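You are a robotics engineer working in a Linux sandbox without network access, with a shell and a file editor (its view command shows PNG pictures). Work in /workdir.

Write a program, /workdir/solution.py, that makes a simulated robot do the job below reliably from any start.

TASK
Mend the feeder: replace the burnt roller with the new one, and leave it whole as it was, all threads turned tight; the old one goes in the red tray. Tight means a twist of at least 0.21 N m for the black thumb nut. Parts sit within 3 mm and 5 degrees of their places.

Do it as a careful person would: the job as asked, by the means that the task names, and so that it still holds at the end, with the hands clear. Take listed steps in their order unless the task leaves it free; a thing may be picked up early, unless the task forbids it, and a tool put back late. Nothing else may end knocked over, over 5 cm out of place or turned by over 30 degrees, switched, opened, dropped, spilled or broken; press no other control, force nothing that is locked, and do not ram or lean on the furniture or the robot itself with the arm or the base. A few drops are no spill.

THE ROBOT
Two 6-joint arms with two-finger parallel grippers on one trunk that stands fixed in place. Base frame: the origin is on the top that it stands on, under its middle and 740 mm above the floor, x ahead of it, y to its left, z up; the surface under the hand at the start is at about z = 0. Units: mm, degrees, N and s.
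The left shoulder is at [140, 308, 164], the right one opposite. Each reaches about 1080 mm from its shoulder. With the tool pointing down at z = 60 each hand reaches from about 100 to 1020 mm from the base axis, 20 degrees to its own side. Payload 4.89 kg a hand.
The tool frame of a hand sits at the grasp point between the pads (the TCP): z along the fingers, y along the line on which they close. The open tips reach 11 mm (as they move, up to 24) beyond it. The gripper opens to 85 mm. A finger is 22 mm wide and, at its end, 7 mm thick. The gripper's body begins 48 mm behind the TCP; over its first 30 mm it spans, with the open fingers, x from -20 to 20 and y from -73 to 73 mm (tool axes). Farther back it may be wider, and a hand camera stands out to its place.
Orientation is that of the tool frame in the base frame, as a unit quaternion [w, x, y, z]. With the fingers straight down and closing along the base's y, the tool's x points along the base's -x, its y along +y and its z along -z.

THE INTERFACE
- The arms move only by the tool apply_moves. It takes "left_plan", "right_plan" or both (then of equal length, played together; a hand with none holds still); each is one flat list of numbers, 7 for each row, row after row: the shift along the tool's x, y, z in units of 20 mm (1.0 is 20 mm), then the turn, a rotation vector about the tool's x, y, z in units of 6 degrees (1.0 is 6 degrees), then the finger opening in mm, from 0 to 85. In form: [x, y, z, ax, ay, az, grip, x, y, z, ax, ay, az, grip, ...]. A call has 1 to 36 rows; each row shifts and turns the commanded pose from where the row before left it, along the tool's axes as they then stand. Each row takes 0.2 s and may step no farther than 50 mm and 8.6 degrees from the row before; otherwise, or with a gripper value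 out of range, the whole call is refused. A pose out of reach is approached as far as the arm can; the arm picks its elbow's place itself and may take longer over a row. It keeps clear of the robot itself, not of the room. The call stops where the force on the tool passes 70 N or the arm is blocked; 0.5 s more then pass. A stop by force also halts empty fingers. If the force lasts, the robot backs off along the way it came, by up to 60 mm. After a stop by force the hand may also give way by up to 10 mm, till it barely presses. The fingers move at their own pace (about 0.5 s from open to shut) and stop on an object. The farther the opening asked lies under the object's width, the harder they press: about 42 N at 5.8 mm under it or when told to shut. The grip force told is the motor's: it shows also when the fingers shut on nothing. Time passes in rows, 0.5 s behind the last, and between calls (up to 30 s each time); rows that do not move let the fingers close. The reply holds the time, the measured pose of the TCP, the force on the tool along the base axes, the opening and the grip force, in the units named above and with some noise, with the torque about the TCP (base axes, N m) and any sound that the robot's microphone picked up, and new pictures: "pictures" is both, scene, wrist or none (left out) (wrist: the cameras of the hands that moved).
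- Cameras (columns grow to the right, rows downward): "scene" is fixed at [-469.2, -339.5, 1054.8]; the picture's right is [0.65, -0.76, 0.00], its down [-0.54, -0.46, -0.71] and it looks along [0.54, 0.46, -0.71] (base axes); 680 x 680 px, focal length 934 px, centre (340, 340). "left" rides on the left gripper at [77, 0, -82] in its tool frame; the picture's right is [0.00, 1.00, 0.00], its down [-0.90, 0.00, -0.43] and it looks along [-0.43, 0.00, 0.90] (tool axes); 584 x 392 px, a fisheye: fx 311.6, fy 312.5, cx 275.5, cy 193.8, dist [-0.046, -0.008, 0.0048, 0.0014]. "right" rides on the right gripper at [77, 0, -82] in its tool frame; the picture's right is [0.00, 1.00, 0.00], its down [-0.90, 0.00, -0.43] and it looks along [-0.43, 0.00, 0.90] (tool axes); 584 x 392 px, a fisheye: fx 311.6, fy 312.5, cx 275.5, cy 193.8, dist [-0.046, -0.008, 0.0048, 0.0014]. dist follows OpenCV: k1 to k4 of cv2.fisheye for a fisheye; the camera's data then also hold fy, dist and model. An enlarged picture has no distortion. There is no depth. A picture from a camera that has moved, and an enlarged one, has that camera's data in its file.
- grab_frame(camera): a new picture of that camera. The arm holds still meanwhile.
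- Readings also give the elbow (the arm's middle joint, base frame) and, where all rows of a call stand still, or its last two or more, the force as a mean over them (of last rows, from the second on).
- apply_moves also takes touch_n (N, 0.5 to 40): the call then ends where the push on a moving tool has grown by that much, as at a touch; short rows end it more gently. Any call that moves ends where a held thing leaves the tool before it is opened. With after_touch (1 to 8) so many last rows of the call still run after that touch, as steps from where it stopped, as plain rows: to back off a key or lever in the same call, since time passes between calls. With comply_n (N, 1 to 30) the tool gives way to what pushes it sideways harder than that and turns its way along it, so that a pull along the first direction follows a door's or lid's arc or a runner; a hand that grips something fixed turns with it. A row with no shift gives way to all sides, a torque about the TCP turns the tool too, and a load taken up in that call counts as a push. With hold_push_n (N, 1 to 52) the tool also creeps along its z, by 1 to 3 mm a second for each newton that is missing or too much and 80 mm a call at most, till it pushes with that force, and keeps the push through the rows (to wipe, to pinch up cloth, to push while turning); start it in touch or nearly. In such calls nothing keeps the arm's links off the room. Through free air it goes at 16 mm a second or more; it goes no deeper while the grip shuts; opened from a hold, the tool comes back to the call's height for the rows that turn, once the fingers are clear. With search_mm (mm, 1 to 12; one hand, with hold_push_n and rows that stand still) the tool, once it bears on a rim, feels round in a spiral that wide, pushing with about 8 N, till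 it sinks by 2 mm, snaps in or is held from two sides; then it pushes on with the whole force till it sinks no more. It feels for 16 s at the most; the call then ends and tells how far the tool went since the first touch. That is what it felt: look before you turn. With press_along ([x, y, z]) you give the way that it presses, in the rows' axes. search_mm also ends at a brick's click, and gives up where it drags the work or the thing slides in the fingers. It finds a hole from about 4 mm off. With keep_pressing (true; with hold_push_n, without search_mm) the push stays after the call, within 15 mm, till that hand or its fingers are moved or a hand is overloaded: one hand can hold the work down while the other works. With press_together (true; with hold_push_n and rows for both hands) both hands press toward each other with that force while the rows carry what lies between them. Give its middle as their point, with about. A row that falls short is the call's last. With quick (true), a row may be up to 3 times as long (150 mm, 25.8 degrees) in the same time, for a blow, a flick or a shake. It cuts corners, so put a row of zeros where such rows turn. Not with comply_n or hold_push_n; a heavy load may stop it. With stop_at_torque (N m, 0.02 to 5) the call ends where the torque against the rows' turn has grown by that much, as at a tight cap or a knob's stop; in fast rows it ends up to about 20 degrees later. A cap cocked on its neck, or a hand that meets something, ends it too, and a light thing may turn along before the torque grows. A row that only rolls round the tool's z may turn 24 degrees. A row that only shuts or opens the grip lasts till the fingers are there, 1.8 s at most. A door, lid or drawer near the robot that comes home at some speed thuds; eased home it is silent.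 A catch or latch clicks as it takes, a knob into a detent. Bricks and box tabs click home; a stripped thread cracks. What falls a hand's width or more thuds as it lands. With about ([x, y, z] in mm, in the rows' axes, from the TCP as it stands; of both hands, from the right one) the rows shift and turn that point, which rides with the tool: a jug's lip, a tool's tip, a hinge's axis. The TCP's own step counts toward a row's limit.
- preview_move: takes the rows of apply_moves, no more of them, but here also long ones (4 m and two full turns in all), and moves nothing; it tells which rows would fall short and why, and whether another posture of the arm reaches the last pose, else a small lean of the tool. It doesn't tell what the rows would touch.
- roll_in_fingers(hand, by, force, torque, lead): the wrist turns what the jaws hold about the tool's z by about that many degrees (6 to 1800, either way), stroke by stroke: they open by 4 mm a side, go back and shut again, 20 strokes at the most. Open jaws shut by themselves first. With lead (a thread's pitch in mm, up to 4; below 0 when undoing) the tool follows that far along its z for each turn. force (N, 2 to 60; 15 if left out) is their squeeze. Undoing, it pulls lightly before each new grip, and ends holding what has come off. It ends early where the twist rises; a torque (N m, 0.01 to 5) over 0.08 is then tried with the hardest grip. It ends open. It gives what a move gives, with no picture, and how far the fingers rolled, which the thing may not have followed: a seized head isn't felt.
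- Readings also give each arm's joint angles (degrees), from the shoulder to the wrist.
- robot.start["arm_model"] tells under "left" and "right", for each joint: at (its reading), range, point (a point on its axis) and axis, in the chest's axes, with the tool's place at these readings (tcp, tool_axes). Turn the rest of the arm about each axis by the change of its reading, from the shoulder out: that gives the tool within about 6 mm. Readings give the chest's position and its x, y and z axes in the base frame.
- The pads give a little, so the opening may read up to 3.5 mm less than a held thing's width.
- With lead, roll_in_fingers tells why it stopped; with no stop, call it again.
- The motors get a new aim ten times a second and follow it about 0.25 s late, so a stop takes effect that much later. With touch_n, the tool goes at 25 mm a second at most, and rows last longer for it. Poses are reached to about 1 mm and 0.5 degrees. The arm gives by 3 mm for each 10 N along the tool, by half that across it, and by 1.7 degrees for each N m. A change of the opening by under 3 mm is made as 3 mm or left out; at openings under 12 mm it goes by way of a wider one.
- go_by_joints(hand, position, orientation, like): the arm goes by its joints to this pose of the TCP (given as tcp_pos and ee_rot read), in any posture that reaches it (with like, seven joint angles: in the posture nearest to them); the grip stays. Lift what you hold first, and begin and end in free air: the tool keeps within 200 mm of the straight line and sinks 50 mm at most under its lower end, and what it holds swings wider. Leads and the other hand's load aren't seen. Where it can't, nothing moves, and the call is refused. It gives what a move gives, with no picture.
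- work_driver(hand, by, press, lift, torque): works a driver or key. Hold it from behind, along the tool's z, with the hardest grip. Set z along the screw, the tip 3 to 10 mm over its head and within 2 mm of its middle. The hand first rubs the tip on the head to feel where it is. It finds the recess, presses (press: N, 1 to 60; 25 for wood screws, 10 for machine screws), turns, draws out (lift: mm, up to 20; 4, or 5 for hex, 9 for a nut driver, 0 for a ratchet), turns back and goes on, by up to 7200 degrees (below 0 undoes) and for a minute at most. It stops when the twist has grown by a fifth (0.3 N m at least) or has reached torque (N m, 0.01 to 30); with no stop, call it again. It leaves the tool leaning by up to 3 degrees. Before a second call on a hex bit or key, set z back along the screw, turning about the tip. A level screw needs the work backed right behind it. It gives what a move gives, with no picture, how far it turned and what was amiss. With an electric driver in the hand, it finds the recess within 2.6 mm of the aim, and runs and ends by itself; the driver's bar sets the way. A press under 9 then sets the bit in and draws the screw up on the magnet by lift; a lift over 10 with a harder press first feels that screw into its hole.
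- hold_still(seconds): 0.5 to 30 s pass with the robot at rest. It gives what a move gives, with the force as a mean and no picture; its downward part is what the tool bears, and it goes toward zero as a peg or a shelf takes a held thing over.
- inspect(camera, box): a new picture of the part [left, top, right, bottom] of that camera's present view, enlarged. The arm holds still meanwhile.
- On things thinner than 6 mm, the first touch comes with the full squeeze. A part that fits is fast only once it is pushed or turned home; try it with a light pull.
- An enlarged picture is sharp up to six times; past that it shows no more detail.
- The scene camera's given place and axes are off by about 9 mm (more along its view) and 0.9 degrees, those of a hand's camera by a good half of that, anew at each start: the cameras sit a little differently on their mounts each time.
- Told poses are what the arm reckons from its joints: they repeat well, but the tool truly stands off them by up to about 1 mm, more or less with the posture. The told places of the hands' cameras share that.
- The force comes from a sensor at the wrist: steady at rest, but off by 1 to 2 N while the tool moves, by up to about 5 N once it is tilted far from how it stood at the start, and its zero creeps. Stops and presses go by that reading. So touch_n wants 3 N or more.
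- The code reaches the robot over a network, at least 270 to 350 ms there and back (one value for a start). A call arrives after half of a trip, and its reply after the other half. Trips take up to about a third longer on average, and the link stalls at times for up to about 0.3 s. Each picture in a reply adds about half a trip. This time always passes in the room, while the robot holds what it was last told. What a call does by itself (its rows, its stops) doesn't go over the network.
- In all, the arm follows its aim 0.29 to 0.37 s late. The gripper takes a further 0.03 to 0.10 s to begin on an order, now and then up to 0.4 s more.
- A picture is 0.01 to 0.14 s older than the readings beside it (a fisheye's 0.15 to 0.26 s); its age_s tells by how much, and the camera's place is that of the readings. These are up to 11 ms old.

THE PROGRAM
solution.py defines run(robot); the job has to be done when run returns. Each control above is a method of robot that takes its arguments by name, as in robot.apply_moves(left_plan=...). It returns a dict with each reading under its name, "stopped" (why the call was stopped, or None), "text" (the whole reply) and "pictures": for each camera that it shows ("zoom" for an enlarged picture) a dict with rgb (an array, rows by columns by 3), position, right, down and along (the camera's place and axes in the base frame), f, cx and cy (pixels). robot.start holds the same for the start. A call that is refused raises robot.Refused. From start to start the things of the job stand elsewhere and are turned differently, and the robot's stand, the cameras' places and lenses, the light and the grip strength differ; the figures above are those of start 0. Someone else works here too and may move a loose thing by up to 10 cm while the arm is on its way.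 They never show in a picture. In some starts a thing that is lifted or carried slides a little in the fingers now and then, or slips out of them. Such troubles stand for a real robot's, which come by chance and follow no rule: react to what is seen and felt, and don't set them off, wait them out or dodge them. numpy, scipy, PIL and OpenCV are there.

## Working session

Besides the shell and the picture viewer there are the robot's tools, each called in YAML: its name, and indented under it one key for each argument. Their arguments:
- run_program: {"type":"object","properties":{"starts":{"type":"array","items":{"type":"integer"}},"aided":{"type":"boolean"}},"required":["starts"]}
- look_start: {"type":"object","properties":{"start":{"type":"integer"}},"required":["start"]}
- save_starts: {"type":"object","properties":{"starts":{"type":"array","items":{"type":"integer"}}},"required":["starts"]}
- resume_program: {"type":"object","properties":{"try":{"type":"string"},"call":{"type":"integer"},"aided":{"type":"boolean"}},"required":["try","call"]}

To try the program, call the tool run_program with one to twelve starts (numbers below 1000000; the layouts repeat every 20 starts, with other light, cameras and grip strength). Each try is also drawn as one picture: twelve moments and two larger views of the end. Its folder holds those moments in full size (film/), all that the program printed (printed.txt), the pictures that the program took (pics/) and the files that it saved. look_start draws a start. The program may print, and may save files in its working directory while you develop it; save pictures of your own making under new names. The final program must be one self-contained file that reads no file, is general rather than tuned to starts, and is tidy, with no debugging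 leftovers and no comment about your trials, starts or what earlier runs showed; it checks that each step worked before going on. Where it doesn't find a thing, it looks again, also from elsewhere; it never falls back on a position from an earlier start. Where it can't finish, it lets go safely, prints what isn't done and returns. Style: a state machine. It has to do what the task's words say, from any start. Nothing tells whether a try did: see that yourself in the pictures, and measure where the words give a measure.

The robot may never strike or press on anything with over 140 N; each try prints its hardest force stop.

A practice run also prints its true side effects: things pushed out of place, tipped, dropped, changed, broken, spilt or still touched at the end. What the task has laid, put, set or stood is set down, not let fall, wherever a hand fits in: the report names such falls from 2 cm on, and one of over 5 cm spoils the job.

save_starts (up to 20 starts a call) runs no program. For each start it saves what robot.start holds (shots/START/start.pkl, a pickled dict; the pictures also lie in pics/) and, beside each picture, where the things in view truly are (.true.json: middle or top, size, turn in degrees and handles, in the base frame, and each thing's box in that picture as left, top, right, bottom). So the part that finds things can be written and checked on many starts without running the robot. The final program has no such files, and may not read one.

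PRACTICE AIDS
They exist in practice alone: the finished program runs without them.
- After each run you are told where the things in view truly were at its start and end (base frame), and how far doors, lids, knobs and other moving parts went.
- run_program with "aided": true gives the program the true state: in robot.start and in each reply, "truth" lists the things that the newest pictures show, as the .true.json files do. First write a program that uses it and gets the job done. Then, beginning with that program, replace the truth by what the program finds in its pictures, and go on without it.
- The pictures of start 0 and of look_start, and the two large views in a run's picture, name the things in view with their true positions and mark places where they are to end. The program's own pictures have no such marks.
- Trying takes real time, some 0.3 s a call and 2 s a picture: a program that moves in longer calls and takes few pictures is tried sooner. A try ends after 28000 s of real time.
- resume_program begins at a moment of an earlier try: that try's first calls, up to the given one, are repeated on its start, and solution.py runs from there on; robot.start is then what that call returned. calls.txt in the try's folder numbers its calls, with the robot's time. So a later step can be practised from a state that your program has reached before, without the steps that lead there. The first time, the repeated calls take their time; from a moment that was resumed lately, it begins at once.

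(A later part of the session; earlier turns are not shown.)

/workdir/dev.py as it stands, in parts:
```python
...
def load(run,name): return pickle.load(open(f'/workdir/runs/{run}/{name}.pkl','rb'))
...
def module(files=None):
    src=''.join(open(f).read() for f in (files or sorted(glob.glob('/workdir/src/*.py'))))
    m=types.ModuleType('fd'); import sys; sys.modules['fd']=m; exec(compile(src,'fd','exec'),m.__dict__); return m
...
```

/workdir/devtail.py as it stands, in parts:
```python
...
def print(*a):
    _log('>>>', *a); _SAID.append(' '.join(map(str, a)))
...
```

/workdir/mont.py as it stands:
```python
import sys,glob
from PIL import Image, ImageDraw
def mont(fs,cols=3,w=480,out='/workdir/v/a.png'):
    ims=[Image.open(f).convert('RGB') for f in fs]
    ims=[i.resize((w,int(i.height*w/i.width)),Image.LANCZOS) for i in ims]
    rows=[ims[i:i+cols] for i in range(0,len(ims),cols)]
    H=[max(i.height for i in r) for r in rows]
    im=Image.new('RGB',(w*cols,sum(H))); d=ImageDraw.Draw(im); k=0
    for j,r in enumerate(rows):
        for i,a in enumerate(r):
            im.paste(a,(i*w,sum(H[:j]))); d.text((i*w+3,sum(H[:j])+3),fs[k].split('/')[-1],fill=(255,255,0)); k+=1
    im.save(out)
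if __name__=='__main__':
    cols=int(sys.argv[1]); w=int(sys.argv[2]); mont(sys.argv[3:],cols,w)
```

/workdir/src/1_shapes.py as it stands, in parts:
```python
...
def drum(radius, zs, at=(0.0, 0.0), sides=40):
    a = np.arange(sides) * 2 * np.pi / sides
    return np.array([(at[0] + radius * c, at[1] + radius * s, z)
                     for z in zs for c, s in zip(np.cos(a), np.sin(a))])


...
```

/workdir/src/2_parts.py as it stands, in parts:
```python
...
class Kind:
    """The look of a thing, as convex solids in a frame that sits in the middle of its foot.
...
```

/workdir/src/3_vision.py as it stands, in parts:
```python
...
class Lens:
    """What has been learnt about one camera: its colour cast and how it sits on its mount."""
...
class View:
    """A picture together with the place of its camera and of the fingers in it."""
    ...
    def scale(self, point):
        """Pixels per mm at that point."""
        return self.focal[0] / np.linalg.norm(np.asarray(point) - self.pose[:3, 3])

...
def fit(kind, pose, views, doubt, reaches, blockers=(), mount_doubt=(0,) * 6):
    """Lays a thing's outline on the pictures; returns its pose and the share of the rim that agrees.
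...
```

```bash
cd /workdir/runs && grep FIT 011_start13/log.txt | cut -c8-170 | head -30; grep -B6 -A12 "collar slipped" 011_start0/log.txt | cut -c1-300; cd ..; python3 mont.py 4 400 $(ls runs/011_start13/f*roller.jpg | head -1) $(ls runs/011_start0/f*roller.jpg | head -1) $(ls runs/011_start5/f*roller.jpg | head -4) $(ls runs/011_start0/f*collar.jpg | head -6)
```

```text
f001_calibrate_guard sup 0.99 step [-3.4, 1.25, 0.0, 0.0, 0.0, 0.15] at [270.1, 50.5, 88.0] -89.8 [([270.0, 50.0, 100.0], -90.0, 0)]
f002_calibrate_guard sup 0.98 step [0.06, -0.01, 0.0, 0.0, 0.0, 0.04] at [270.1, 50.5, 88.0] -89.7 [([270.0, 50.0, 100.0], -90.0, 0)]
f003_unscrew_nut sup 0.50 step [-0.05, 0.22, 0.0, 0.0, 0.0, -19.97] at [269.9, 142.5, 91.0] -109.7 [([270.0, 142.0, 100.0], -90.0, 0)]
f004_set_down_nut sup 0.47 step [-0.26, -0.6, 0.0, 0.0, 0.0, -4.46] at [420.5, 60.4, 0.0] 145.8 [([420.0, 60.0, 9.0], -101.0, 0)]
f005_unscrew_nut sup 0.54 step [0.01, -0.46, 0.0, 0.0, 0.0, -17.03] at [270.1, -41.6, 91.0] -106.8 [([270.0, -42.0, 100.0], -90.0, 0)]
f006_set_down_nut sup 0.46 step [-0.86, -0.63, 0.0, 0.0, 0.0, -7.15] at [400.4, -19.0, 0.0] -156.9 [([420.0, 60.0, 9.0], -101.0, 0), ([400.0, -20.0, 9.0], -43.0, 0
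f007_reach_for_guard sup 0.94 step [0.61, 0.16, 0.0, 0.0, 0.0, 0.02] at [270.2, 49.8, 88.0] -89.7 [([270.0, 50.0, 100.0], -90.0, 0)]
f008_pick_guard sup 0.84 step [-2.55, -0.19, 0.0, 0.0, 0.0, -0.04] at [270.0, 52.4, 88.0] -89.7 [([270.0, 50.0, 100.0], -90.0, 0)]
f009_set_down_guard sup 0.92 step [3.32, -0.36, 0.0, 0.0, 0.0, 0.24] at [276.7, 260.3, 0.0] -179.5 [([277.0, 260.0, 12.0], -180.0, 0)]
f010_reach_for_cap sup 0.86 step [-0.17, -0.23, 0.0, 0.0, 0.0, -0.0] at [270.2, 72.5, 88.0] 90.3 [([270.0, 73.0, 95.0], -90.0, 0), ([270.0, 28.0, 95.0], -90.0, 0)]
f011_pick_cap sup 0.69 step [-0.23, -0.26, 0.0, 0.0, 0.0, -0.0] at [270.5, 72.3, 88.0] 90.3 [([270.0, 73.0, 95.0], -90.0, 0), ([270.0, 28.0, 95.0], -90.0, 0)]
f012_set_down_cap sup 0.73 step [-0.27, -0.04, 0.0, 0.0, 0.0, -0.0] at [139.8, -40.2, 0.0] 30.3 [([140.0, -40.0, 7.0], -150.0, 0)]
f013_reach_for_cap sup 0.91 step [-0.5, -0.36, 0.0, 0.0, 0.0, -0.0] at [270.6, 27.7, 88.0] 90.3 [([270.0, 28.0, 95.0], -90.0, 0)]
f014_pick_cap sup 0.56 step [-0.36, 0.25, 0.0, 0.0, 0.0, -0.0] at [270.3, 27.3, 88.0] 90.3 [([270.0, 28.0, 95.0], -90.0, 0)]
f015_set_down_cap sup 0.98 step [-0.12, -0.72, 0.0, 0.0, 0.0, 0.0] at [400.7, 160.3, 0.0] 120.3 [([400.0, 160.0, 7.0], -60.0, 0)]
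f016_reach_for_bar sup 0.97 step [0.48, -0.23, 0.0, 0.0, 0.0, 0.03] at [270.3, 50.9, 78.0] 90.3 [([270.0, 50.0, 83.0], -90.0, 0)]
f017_pick_bar sup 0.97 step [-0.0, -0.16, 0.0, 0.0, 0.0, -0.08] at [270.5, 50.9, 78.0] 90.2 [([270.0, 50.0, 83.0], -90.0, 0)]
f018_set_down_bar sup 0.97 step [-0.45, -1.08, 0.0, 0.0, 0.0, 0.12] at [79.6, -121.1, 0.0] 0.4 [([79.0, -121.0, 5.0], -180.0, 0)]
f019_reach_for_collar sup 0.57 step [-0.14, -0.09, 0.0, 0.0, 0.0, -0.0] at [270.3, 28.1, 66.0] 90.3 [([270.0, 28.0, 72.0], -90.0, 0)]
f020_pick_collar sup 0.68 step [0.01, 0.1, 0.0, 0.0, 0.0, -0.0] at [270.2, 28.1, 66.0] 90.3 [([270.0, 28.0, 72.0], -90.0, 0)]
f021_set_down_collar sup 0.78 step [-0.51, -0.3, 0.0, 0.0, 0.0, -0.0] at [140.3, 159.5, 0.0] 90.3 [([140.0, 159.0, 6.0], -90.0, 0)]
f022_reach_for_roller sup 0.33 step [-0.15, -0.07, 0.0, 0.0, 0.0, -0.0] at [270.3, 28.1, 18.0] 90.3 [([270.0, 72.0, 42.0], -90.0, 0), ([270.0, 27.0, 42.0], -90.0, 
f023_reach_for_roller sup 0.33 step [-0.24, -0.1, 0.0, 0.0, 0.0, -0.0] at [270.3, 28.0, 18.0] 90.3 [([270.0, 72.0, 42.0], -90.0, 0), ([270.0, 27.0, 42.0], -90.0, 0
f024_reach_for_roller sup 0.32 step [-0.25, -0.19, 0.0, 0.0, 0.0, -0.0] at [270.4, 28.0, 18.0] 90.3 [([270.0, 72.0, 42.0], -90.0, 0), ([270.0, 27.0, 42.0], -90.0, 
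f025_reach_for_roller sup 0.33 step [-0.1, -0.12, 0.0, 0.0, 0.0, -0.0] at [270.3, 28.1, 18.0] 90.3 [([270.0, 72.0, 42.0], -90.0, 0), ([270.0, 27.0, 42.0], -90.0, 0
f026_reach_for_roller sup 0.32 step [-0.12, -0.06, 0.0, 0.0, 0.0, -0.0] at [270.3, 28.1, 18.0] 90.3 [([270.0, 72.0, 42.0], -90.0, 0), ([270.0, 27.0, 42.0], -90.0, 
f027_reach_for_roller sup 0.32 step [-0.16, -0.13, 0.0, 0.0, 0.0, -0.0] at [270.3, 28.0, 18.0] 90.3 [([270.0, 72.0, 42.0], -90.0, 0), ([270.0, 27.0, 42.0], -90.0, 
f028_reach_for_roller sup 0.33 step [-0.16, -0.13, 0.0, 0.0, 0.0, -0.0] at [270.3, 28.0, 18.0] 90.3 [([270.0, 72.0, 42.0], -90.0, 0), ([270.0, 27.0, 42.0], -90.0, 
f029_reach_for_roller sup 0.34 step [-0.04, -0.11, 0.0, 0.0, 0.0, -0.0] at [270.3, 28.2, 18.0] 90.3 [([270.0, 72.0, 42.0], -90.0, 0), ([270.0, 27.0, 42.0], -90.0, 
f030_reach_for_roller sup 0.33 step [-0.05, -0.16, 0.0, 0.0, 0.0, -0.0] at [270.4, 28.1, 18.0] 90.3 [([270.0, 72.0, 42.0], -90.0, 0), ([270.0, 27.0, 42.0], -90.0, 
189 t444 go_down_on<pick l1 [269.4, 227.8, 91.3] y90.0 l0.3 F [0.6, 0.8, 1.6] T [-0.09, 0.06, 0.01] g 40.5 0.1  
190 t446 go_down_on<pick l1 [269.4, 227.8, 91.3] y90.6 l0.3 F [0.7, 1.0, 1.5] T [-0.12, 0.09, 0.01] g 40.5 0.1  
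191 t447 go_down_on<pick l1 [269.4, 227.6, 92.2] y90.0 l0.4 F [0.2, 0.5, 0.9] T [-0.08, 0.02, 0.01] g 40.5 0.0  
   FIT f020_pick_collar sup 0.71 step [-0.26, -0.44, 0.0, 0.0, 0.0, -0.0] at [269.8, 227.4, 66.0] 90.2 [([270.0, 272.0, 72.0], -90.0, 0), ([270.0, 228.0, 72.0], -90.0, 0)]
193 t449 close_on<pick l1 [269.6, 227.6, 92.3] y90.2 l0.4 F [0.94, 0.76, 0.6] T [-0.09, 0.07, 0.01] g 24.0 41.0  
194 t452 take_up<pick l17 [269.2, 227.6, 129.3] y90.2 l0.4 F [-0.1, 0.1, 1.5] T [0.0, -0.04, 0.0] g 15.9 0.0 {'touch_n': 40} stopped in row 11 (left hand): the held thing left the tool; the commanded pose is now the measured one
>>> Setback in PICK: the collar slipped out of the fingers.
195 t454 recover l1 [269.1, 227.6, 129.4] y90.2 l0.4 F [0.24, 0.08, 1.19] T [0.0, -0.02, -0.01] g 15.9 0.1  
196 t457 recover l12 [269.0, 227.7, 185.8] y90.2 l0.4 F [0.2, 0.3, 0.5] T [-0.05, 0.01, -0.01] g 15.9 0.1 {'touch_n': 30} 
>>> The collar is on the table.
197 t459 reach_for<pick l1 [269.0, 227.7, 185.7] y90.2 l0.5 F [0.26, 0.31, 0.17] T [-0.03, -0.01, 0.0] g 59.1 0.0  
199 t461 reach_for<pick l3 [269.3, 227.5, 156.9] y90.2 l0.5 F [1.3, 0.7, 1.3] T [-0.1, 0.16, 0.01] g 59.1 0.0  
   FIT f021_reach_for_roller sup 0.10 step [0.28, 0.17, 0.0, 0.0, 0.0, -0.0] at [269.4, 227.6, 18.0] 90.2 [([270.0, 272.0, 42.0], -90.0, 0), ([270.0, 228.0, 42.0], -90.0, 0)]
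>>> Setback in PICK: the burnt roller is not on the feeder.
201 t463 recover l1 [269.2, 227.6, 156.9] y90.2 l0.4 F [1.24, 0.61, 1.11] T [-0.08, 0.19, 0.01] g 59.1 0.0  
202 t465 recover l6 [269.1, 227.1, 185.6] y90.2 l0.4 F [0.4, 0.2, 0.6] T [-0.03, 0.05, 0.0] g 59.1 0.0 {'touch_n': 30} 
203 t466 reach_for<pick l1 [269.1, 227.1, 185.6] y90.2 l0.4 F [0.48, 0.39, 0.85] T [-0.07, 0.09, 0.0] g 59.1 0.1  
205 t468 reach_for<pick l3 [269.3, 227.1, 156.6] y90.2 l0.5 F [0.3, 1.0, 1.2] T [-0.14, 0.03, -0.01] g 59.1 0.1  
   FIT f022_reach_for_roller sup 0.16 step [0.27, 0.24, 0.0, 0.0, 0.0, -0.0] at [269.3, 227.6, 18.0] 90.2 [([270.0, 272.0, 42.0], -90.0, 0), ([270.0, 228.0, 42.0], -90.0, 0)]
```

View /workdir/v/a.png

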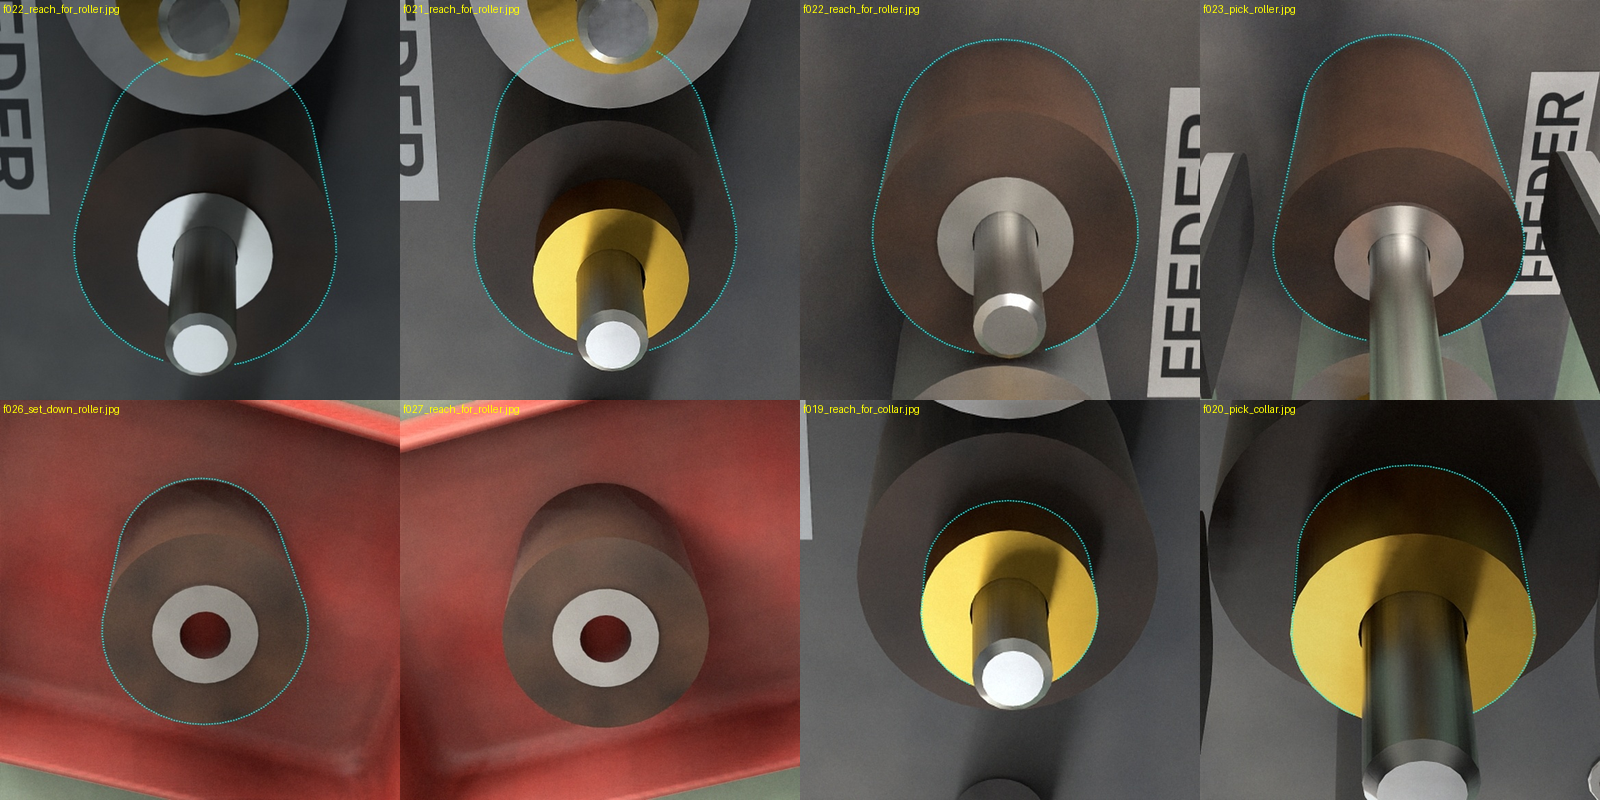

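```bash
cd /workdir; python3 mont.py 3 584 runs/011_start13/f003*.jpg runs/011_start13/f004*.jpg runs/011_start5/f004*.jpg runs/011_start13/f007*.jpg runs/011_start13/f008*.jpg runs/011_start13/f017*.jpg; grep -B3 -m2 "fell short" runs/011_start5/log.txt | cut -c1-400; grep -h "heard" runs/011_start*/log.txt | cut -c1-200; grep -h PREVIEW runs/011_start*/log.txt | cut -c1-250 | head -5
```

```text
301 t656 search<reach_for r13 [411.8, -728.0, 318.7] y-179.7 l15.3 F [-0.2, 0.2, 0.7] T [-0.03, -0.07, 0.04] g 59.1 0.0  
304 t665 search<reach_for r36 [565.9, 4.7, 315.0] y-109.8 l4.0 F [-0.4, -0.2, 0.8] T [0.05, -0.08, 0.01] g 59.1 0.0  
305 t668 search<reach_for r11 [381.6, 219.3, 315.0] y-89.7 l9.7 F [0.2, -0.6, 0.8] T [0.09, -0.02, 0.03] g 59.1 0.1  
>>> Setback in PICK: the right arm did not get there: it fell short.
--
384 t826 search<reach_for r13 [410.8, -728.7, 318.5] y-179.8 l14.9 F [-0.2, 0.5, 0.1] T [-0.04, -0.05, 0.03] g 59.1 0.1  
387 t835 search<reach_for r36 [564.0, 3.7, 317.6] y-109.7 l4.6 F [-0.5, 0.2, 1.2] T [-0.03, -0.11, 0.01] g 59.1 0.1  
388 t838 search<reach_for r11 [380.4, 218.2, 316.5] y-89.7 l9.7 F [-0.1, 0.1, 0.9] T [-0.01, -0.02, 0.03] g 59.1 0.1  
>>> Setback in PICK: the right arm did not get there: it fell short.
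128 t329 take_up<pick l11 [269.1, 272.6, 157.8] y-89.8 l0.2 F [-0.1, -0.2, 0.3] T [0.04, -0.03, -0.01] g 21.9 41.3 {'touch_n': 40} heard: pop
149 t368 take_up<pick l11 [269.2, 227.4, 156.2] y-89.8 l0.1 F [0.6, 0.3, 0.5] T [-0.04, 0.07, -0.02] g 21.9 40.9 {'touch_n': 40} heard: pop
130 t320 take_up<pick l11 [269.7, 72.9, 155.6] y90.3 l0.3 F [0.1, 0.2, 0.0] T [-0.03, 0.01, -0.02] g 22.0 27.0 {'touch_n': 40} heard: pop
151 t357 take_up<pick l11 [270.6, 27.7, 157.4] y90.5 l0.1 F [-0.2, 0.0, -0.6] T [0.0, -0.02, -0.01] g 22.0 27.3 {'touch_n': 40} heard: pop
129 t326 close_on<pick r1 [270.0, -226.5, 114.2] y-89.9 l0.0 F [0.1, 0.19, 0.87] T [0.01, 0.0, -0.01] g 21.9 45.2  heard: pop
151 t367 take_up<pick r11 [269.7, -271.1, 157.0] y-89.6 l0.5 F [-0.6, 0.0, -0.6] T [-0.01, -0.09, -0.01] g 21.9 45.2 {'touch_n': 40} heard: pop
```

View /workdir/v/a.png

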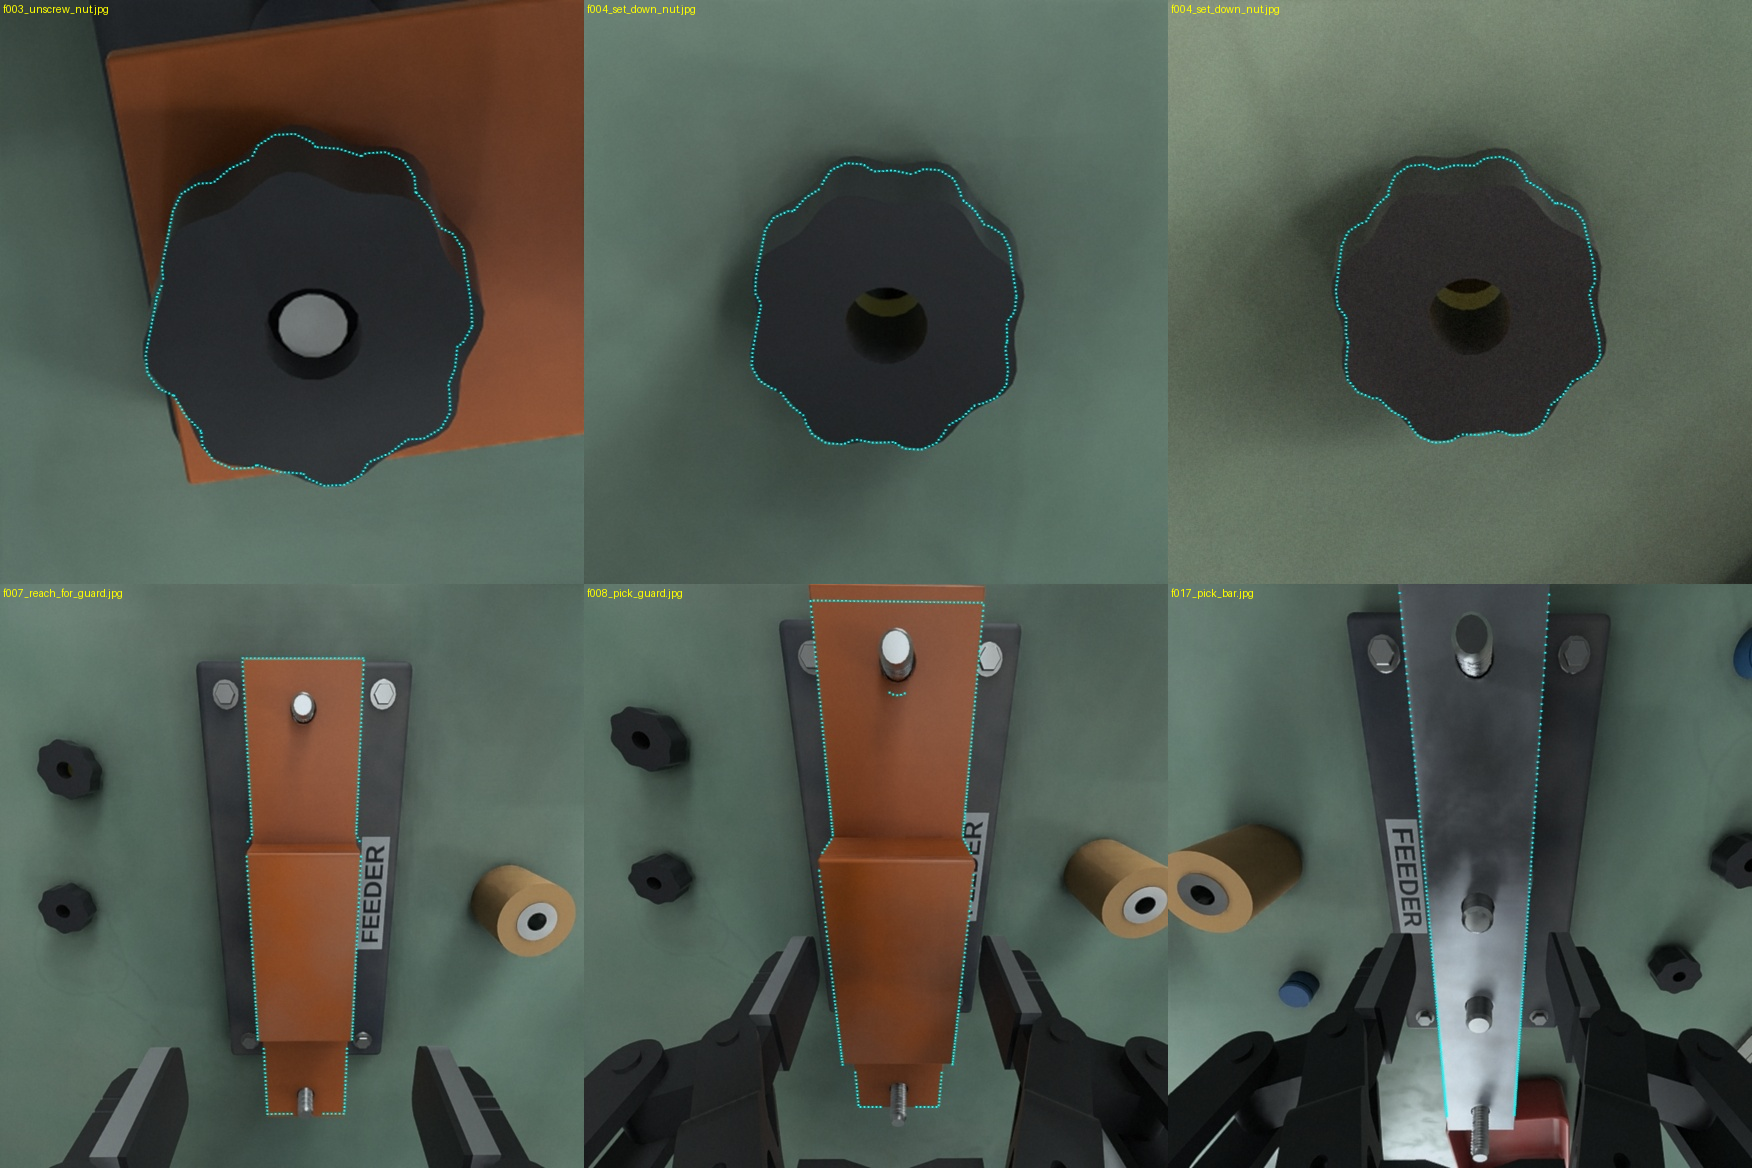

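```bash
cd /workdir; cat >> dev.py <<'E'
def dump(m,f,most=None):
    d=pickle.load(open(f,'rb')); v=m.View.__new__(m.View); v.__dict__.update(d['view']); v.cache={}; v.raw=cv2.imdecode(d['png'],1)
    v.lens=m.Lens(); v.lens.__dict__.update(d['lens'])
    if most:
        k=most/v.scale(d['pose'][:3,3])
        if k<1:
            n=int(v.width*k); k=n/v.width; v.raw=cv2.resize(v.raw,(n,n),interpolation=cv2.INTER_AREA); v.width=v.height=n; v.focal=v.focal*k; v.centre=(v.centre+.5)*k-.5
    K=[k for k in m.__dict__.values() if isinstance(k,m.Kind) and k.name==d['kind']][0]
    return v,K,d['pose0'],d['pose'],d['blockers']
E
cat > t6.py <<'E'
from dev import *
import math
m=module(); np.set_printoptions(precision=2,suppress=True)
def ev(K,D,doubt=(2,2,0,0,0,5)):
    return np.array([m.fit(K,p,[v],doubt,(1.5,1,.7,.5),b)[1] for v,_,p0,p,b in D])
L=lambda pat,most=5:[dump(m,f,most) for f in sorted(glob.glob('runs/011_start*/f*'+pat+'.pkl'))]
D=L('nut')
def nut(core,lobe,c,z0): return m.Kind('n','black',[m.drum(core,(z0,18),sides=24)]+[m.drum(lobe,(z0,18),(c*math.cos(a),c*math.sin(a)),24) for a in (np.arange(8)+.5)*np.pi/4],period=45)
for par in [(13.2,3.5,11.1,4),(13.6,3.5,11.5,4),(13.6,4.5,10.5,4),(13.5,5.5,9.4,4),(13.5,4.5,10.3,4),(13.8,4.5,10.5,4),(13.6,4.5,10.5,3),(13.6,4.5,10.5,2),(13.6,4.5,10.5,5)]: print(par,ev(nut(*par),D).mean())
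D=L('cap')
for par in [(11,13,10),(11,12.5,9.5),(11,14,11),(10.8,13,10),(11.2,13,10.2)]: print('cap',par,ev(m.Kind('c','blue',[np.vstack([m.drum(par[0],(0,par[1])),m.drum(par[2],(14,))])]),D))
D=L('collar')
for r,dr in [(12,0),(12,.3),(11.8,0),(12.2,0)]: print('collar',r,dr,ev(m.Kind('c','brass',[m.drum(r,(0,12))],drab=dr),D))
D=[dump(m,f,5) for f in ['runs/011_start13/f022_reach_for_roller.pkl','runs/011_start0/f021_reach_for_roller.pkl']+sorted(glob.glob('runs/011_start5/f02[2-6]*roller.pkl'))]
for r,dr,z in [(11,.2,48),(11,.5,48),(10.8,.5,48),(11.2,.5,48),(11,.5,47.5)]: print('roller',r,dr,z,ev(m.Kind('c','brown',[m.drum(21.5,(48-z,z))],drab=dr,holes=[m.drum(r,(48,))]),D))
E
python3 t6.py; grep -h "stopped in" runs/011_start13/log.txt | head -1 | cut -c90-400; ls runs/011_start13/pics | head -3;  grep -h "set_down<park [lr]11 " runs/011_start{13,5,0}/log.txt | cut -c1-110
```

```text
(13.2, 3.5, 11.1, 4) 0.4071152559135505
(13.6, 3.5, 11.5, 4) 0.7038353814363193
(13.6, 4.5, 10.5, 4) 0.8055356366694415
(13.5, 5.5, 9.4, 4) 0.812592481385919
(13.5, 4.5, 10.3, 4) 0.7238529796712632
(13.8, 4.5, 10.5, 4) 0.8102172860042899
(13.6, 4.5, 10.5, 3) 0.8027569775343416
(13.6, 4.5, 10.5, 2) 0.662421973667752
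(13.6, 4.5, 10.5, 5) 0.7732803406908625
cap (11, 13, 10) [0.99 0.71 0.94 0.99 0.9  0.9  0.85 0.56 0.84 0.93 0.65 1.   0.97 0.76
 0.94 0.97 0.83 0.87]
cap (11, 12.5, 9.5) [0.7  0.64 0.95 0.68 0.71 0.86 0.66 0.43 0.74 0.72 0.59 0.89 0.73 0.71
 0.88 0.7  0.7  0.95]
cap (11, 14, 11) [0.99 0.97 0.8  1.   0.98 0.92 0.88 0.83 0.83 0.95 0.78 0.99 0.97 0.93
 0.93 0.97 0.94 0.97]
cap (10.8, 13, 10) [0.57 0.63 0.87 0.57 0.59 0.7  0.55 0.41 0.64 0.53 0.43 0.73 0.61 0.59
 0.73 0.64 0.68 0.87]
cap (11.2, 13, 10.2) [0.96 0.97 0.77 0.98 0.99 0.9  0.9  0.79 0.79 0.93 0.72 0.93 0.95 0.92
 0.92 0.96 0.92 0.93]
collar 12 0 [0.83 0.74 0.65 0.87 0.82 0.95 0.98 0.77]
collar 12 0.3 [0.94 0.94 0.91 0.96 0.94 0.95 0.98 0.95]
collar 11.8 0 [0.58 0.49 0.57 0.57 0.59 0.78 0.76 0.62]
collar 12.2 0 [0.8  0.74 0.54 0.82 0.73 0.89 0.84 0.57]
roller 11 0.2 48 [0.54 0.15 0.74 0.66 0.54]
roller 11 0.5 48 [0.85 0.61 0.92 0.75 0.97]
roller 10.8 0.5 48 [0.73 0.61 0.81 0.8  0.76]
roller 11.2 0.5 48 [0.85 0.66 0.87 0.81 0.99]
roller 11 0.5 47.5 [0.84 0.61 0.98 0.89 0.99]
, 0.01] g 29.2 29.4 {'touch_n': 4} stopped in row 9 (left hand): the force on the tool changed by as much as was asked; the commanded pose now lies on the row's line, as far along as the tool got
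000_left.json
000_left.png
000_right.json
54 t137 set_down<park l11 [420.1, 59.2, 28.8] y-74.7 l0.1 F [0.1, 0.0, 0.3] T [0.01, 0.01, 0.01] g 29.2 29.4 {
90 t249 set_down<park l11 [400.2, -20.2, 29.1] y-59.8 l0.2 F [-0.5, 0.2, 0.5] T [-0.04, -0.08, -0.01] g 28.4 2
114 t294 set_down<park l11 [276.4, 260.0, 29.5] y-179.4 l0.1 F [-1.3, 0.1, 1.8] T [-0.09, -0.22, -0.03] g 44.0
135 t332 set_down<park l11 [139.8, -40.3, 25.2] y30.7 l0.2 F [0.2, -0.3, 1.6] T [0.03, 0.01, 0.0] g 22.0 27.2 
156 t369 set_down<park l11 [400.0, 159.7, 26.3] y120.3 l0.1 F [-0.3, 0.0, 0.6] T [-0.02, -0.03, -0.01] g 22.0 
177 t408 set_down<park l11 [79.5, -120.7, 26.5] y0.3 l0.2 F [-0.5, 0.6, -1.7] T [-0.09, -0.07, -0.01] g 34.0 3
201 t450 set_down<park l11 [140.0, 159.9, 25.9] y90.5 l0.5 F [0.2, 0.1, 0.2] T [-0.03, 0.02, -0.02] g 24.0 27.
54 t141 set_down<park r11 [380.2, -240.2, 29.3] y-44.8 l0.1 F [0.2, 0.5, 1.2] T [-0.07, 0.0, 0.02] g 29.1 39.4
90 t256 set_down<park r11 [139.8, -140.6, 28.8] y-44.4 l0.1 F [0.3, -0.1, 1.0] T [0.05, 0.01, 0.01] g 29.1 37.
114 t302 set_down<park r11 [262.5, -39.9, 30.0] y0.1 l0.4 F [0.5, -0.2, 2.5] T [-0.04, 0.23, 0.07] g 43.5 45.1
135 t341 set_down<park r11 [380.8, -160.1, 26.0] y-59.7 l0.1 F [0.7, 0.7, 0.5] T [-0.1, 0.04, 0.02] g 21.9 45.
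156 t378 set_down<park r11 [380.8, -320.0, 26.5] y-119.7 l0.4 F [-0.2, 0.3, 1.1] T [-0.04, -0.08, 0.03] g 21.9
177 t418 set_down<park r11 [278.2, 80.2, 25.8] y0.3 l0.1 F [-0.4, 0.4, -1.1] T [-0.03, -0.06, 0.01] g 33.9 45.
201 t462 set_down<park r11 [39.8, -139.6, 25.9] y-30.0 l0.3 F [-0.7, -0.2, 1.2] T [0.06, -0.17, 0.01] g 24.0 4
54 t142 set_down<park l11 [380.3, 300.1, 29.5] y-59.7 l0.3 F [-0.1, 0.3, 0.9] T [-0.02, -0.04, 0.01] g 28.9 40
90 t259 set_down<park l11 [160.5, 160.0, 28.7] y-134.7 l0.3 F [0.0, 0.0, 1.8] T [0.01, -0.02, 0.01] g 29.2 36.
114 t304 set_down<park l11 [399.4, 39.7, 30.1] y-149.7 l0.2 F [1.1, -0.1, -0.2] T [0.02, 0.11, 0.01] g 43.5 40
133 t341 set_down<park l11 [380.0, 139.2, 23.8] y-119.5 l0.3 F [0.9, 0.3, 0.9] T [-0.03, 0.11, 0.01] g 21.3 41
154 t380 set_down<park l11 [380.7, 439.1, 24.1] y-59.7 l0.3 F [0.4, 0.3, 1.9] T [-0.02, 0.02, 0.01] g 21.3 37.
175 t422 set_down<park l11 [320.3, 519.6, 26.1] y-149.8 l0.1 F [0.1, 0.5, -1.1] T [-0.07, 0.01, 0.0] g 34.0 41
```

```bash
cd /workdir && ls && wc -l src/*.py && cat src/1_shapes.py src/2_parts.py
```

```text
__pycache__
build.py
dev.py
devtail.py
mock.py
mont.py
pics
runs
shots
solution.py
src
start0
t1.py
t2.py
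t3.py
t4.py
t5.py
t6.py
t_top.py
v
xlib.py
  128 src/1_shapes.py
   73 src/2_parts.py
  342 src/3_vision.py
  148 src/4_room.py
  182 src/5_hand.py
  577 src/6_job.py
 1450 total
"""Mends the feeder: strips it, swaps the burnt roller for the new one and builds it up again.

The hand nearer to the feeder does the work while the other keeps out of the way. Things are
found by laying their known outlines on the hand camera's pictures, every route is checked
against a model of the room, and every contact is felt for. Job is the state machine.
"""
import copy
import math
from collections import namedtuple
from enum import Enum, auto

import cv2
import numpy as np
from scipy.spatial.transform import Rotation

# ------------------------------------------------------------------ geometry
# A pose is a 4 x 4 matrix. Lengths are mm, angles degrees.


def shift(x=0.0, y=0.0, z=0.0):
    pose = np.eye(4)
    pose[:3, 3] = x, y, z
    return pose


def turn(x=0.0, y=0.0, z=0.0):
    pose = np.eye(4)
    pose[:3, :3] = Rotation.from_rotvec([x, y, z], degrees=True).as_matrix()
    return pose


DOWN = turn(x=180)    # a tool that points straight down, with its camera toward +x


def inverse(pose):
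    return np.linalg.inv(pose)


def apply(pose, points):
    return np.asarray(points, float) @ pose[:3, :3].T + pose[:3, 3]


def spin_of(pose):
    return Rotation.from_matrix(pose[:3, :3]).as_rotvec(degrees=True)


def step_between(a, b):
    """The shift and the turn, in a's axes, that lead from a to b."""
    change = inverse(a) @ b
    return np.append(change[:3, 3], spin_of(change))


def nudged(pose, step):
    """The pose shifted by step[:3] and turned by step[3:], in its own axes."""
    return pose @ shift(*step[:3]) @ turn(*step[3:])


def differences(a, b):
    """The distance and the angle between two poses."""
    return np.linalg.norm(step_between(a, b).reshape(2, 3), axis=1)


def apart(a, b):
    """The distance between two poses, seen from above."""
    return float(np.hypot(*(a[:2, 3] - b[:2, 3])))


def raised(pose, by):
    return shift(z=by) @ pose


def at_height(pose, z):
    return raised(pose, z - pose[2, 3])


def heading(pose):
    return math.degrees(math.atan2(pose[1, 0], pose[0, 0]))


def lean_of(pose):
    """The angle between a pose's z axis and straight up."""
    return math.degrees(math.acos(np.clip(pose[2, 2], -1, 1)))


def wrap(angle, period=360.0):
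    return (angle + period / 2) % period - period / 2


def line(start, goal, stride=30.0):
    """Evenly spaced poses from just after start up to goal."""
    step, (length, angle) = step_between(start, goal), differences(start, goal)
    count = max(1, math.ceil(length / stride - 1e-6), math.ceil(angle / 8))
    return [nudged(start, step * k / count) for k in range(1, count + 1)]


def helix(start, angle, lead=0.0, stride=22.5):
    """Poses that roll round start's z axis and advance along it by lead for each full turn."""
    count = max(1, math.ceil(abs(angle) / stride - 1e-6))
    return [start @ turn(z=part) @ shift(z=lead * part / 360) for part in angle * np.arange(1, count + 1) / count]


def block(xs, ys, zs):
    return np.array([(x, y, z) for x in xs for y in ys for z in zs], float)


def drum(radius, zs, at=(0.0, 0.0), sides=40):
    a = np.arange(sides) * 2 * np.pi / sides
    return np.array([(at[0] + radius * c, at[1] + radius * s, z)
                     for z in zs for c, s in zip(np.cos(a), np.sin(a))])


def tip_reach(gap):
    """How far the finger tips stand beyond the grasp point at this opening."""
    return float(np.interp(gap, [0, 22, 29, 34, 43, 60, 72, 85],
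                           [24.3, 24.1, 23.7, 23.3, 22.1, 19.1, 15.7, 10.8]))


def finger_solids(gap):
    """What the gripper hides from its own camera, in the tool's frame."""
    tip, solids = tip_reach(gap), [block((-20, 20), (-40, 40), (-75, -48))]
    for side in (-1, 1):
        def across(*outward):
            return [side * (gap / 2 + distance) for distance in outward]
        solids.append(block((-11.5, 11.5), across(0, 8), (tip - 38, tip + 0.3)))
        solids.append(block((-8, 8), across(6, 15), (tip - 38, tip - 4)))
        solids.append(np.vstack([block((-18, 18), across(3, 32), (tip - 50, tip - 38)),
                                 block((-20, 20), (side * 12, side * 75), (-55,))]))
    return solids


# ---------------------------------------------------------------- the things

class Kind:
    """The look of a thing, as convex solids in a frame that sits in the middle of its foot.

    period is the turn after which it looks the same (0 if it is round), tips the height over
    its foot at which the finger tips hold it, and holes the rims that show in its top. A drab
    thing is told from its background by contrast as much as by colour.
    """

    def __init__(self, name, colour, solids, period=0, tips=2.0, holes=(), drab=0.0):
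        self.name, self.colour, self.solids, self.period = name, colour, solids, period
        self.tips, self.holes, self.drab = tips, holes, drab
        self.length, self.width, self.height = np.ptp(np.vstack(solids), axis=0)
        self.long = period == 180
        self.opening, self.squeeze = self.width + 16, self.width - 8

    def at(self, pose):
        return [apply(pose, solid) for solid in self.solids]


STUD, STUD_TOP = 92.0, 106.0      # the feeder's studs: how far from its middle, and how high
SHAFT, SHAFT_TOP = 22.25, 98.0    # the rollers' shafts
PLATE_TOP, TRAY_FLOOR = 18.0, 4.0
PITCH = 1.25
TIGHT = 0.33                      # N m; well over what is asked, well under what the thread bears

NUT = Kind("thumb nut", "black",
           [drum(13.2, (4, 18), sides=24)]
           + [drum(3.5, (4, 18), (11.1 * math.cos(a), 11.1 * math.sin(a)), 12)
              for a in (np.arange(8) + 0.5) * np.pi / 4]
           + [drum(6.5, (0, 4), sides=12)], period=45, tips=3.3)
GUARD = Kind("guard", "orange",
             [block((side * 43, side * 108), (-22, 22), (0, 3)) for side in (-1, 1)]
             + [block((side * 43, side * 46), (-22, 22), (0, 24)) for side in (-1, 1)]
             + [block((-46, 46), (-22, 22), (21, 24))], period=180, tips=8.0,
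             holes=[drum(4.5, (3,), (u, 0)) for u in (-STUD, STUD)])
CAP = Kind("cap", "blue", [np.vstack([drum(11, (0, 13)), drum(10, (14,))])])
BAR = Kind("bridge bar", "grey", [block((-108, 108), (-17, 17), (0, 10))], period=180, tips=2.5, drab=0.4,
           holes=[drum(r, (10,), (side * u, 0)) for r, u in ((4.5, STUD), (5.5, SHAFT)) for side in (-1, 1)])
COLLAR = Kind("collar", "brass", [drum(12, (0, 12))])
OLD_ROLLER = Kind("burnt roller", "brown", [drum(21.5, (0, 48))], tips=26.0, drab=0.2)
NEW_ROLLER = Kind("new roller", "tan", [drum(21.5, (0, 48))], tips=26.0)
TRAY = Kind("red tray", "red",
            [np.vstack([drum(radius, (z,), (x, y), 16) for radius, z in ((6, 0), (9.5, 35))
                        for x in (-55, 55) for y in (-40, 40)])], period=180)
FEEDER = Kind("feeder", "grey", [block((-125, 125), (-55, 55), (0, PLATE_TOP)),
                                 block((-108, 108), (-23, 23), (PLATE_TOP, 112))], period=180)
LEAFLET = Kind("leaflet", "white",
               [np.vstack([block((-210, 210), (-96.5, 96.5), (0,)), block((-210, 210), (40,), (265,))])],
               period=360)


class Place(Enum):
    FEEDER = "on the feeder"
    TABLE = "on the table"
    TRAY = "in the red tray"
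    HAND = "in the hand"


class Thing:
    """One thing: where it was last seen, and its home on the feeder if it has one."""

    def __init__(self, kind, place=Place.TABLE):
        self.kind, self.place = kind, place
        self.pose = self.home = None
        self.fast = False
        self.tilts = None

    def solids(self):
        return self.kind.at(self.pose)
```

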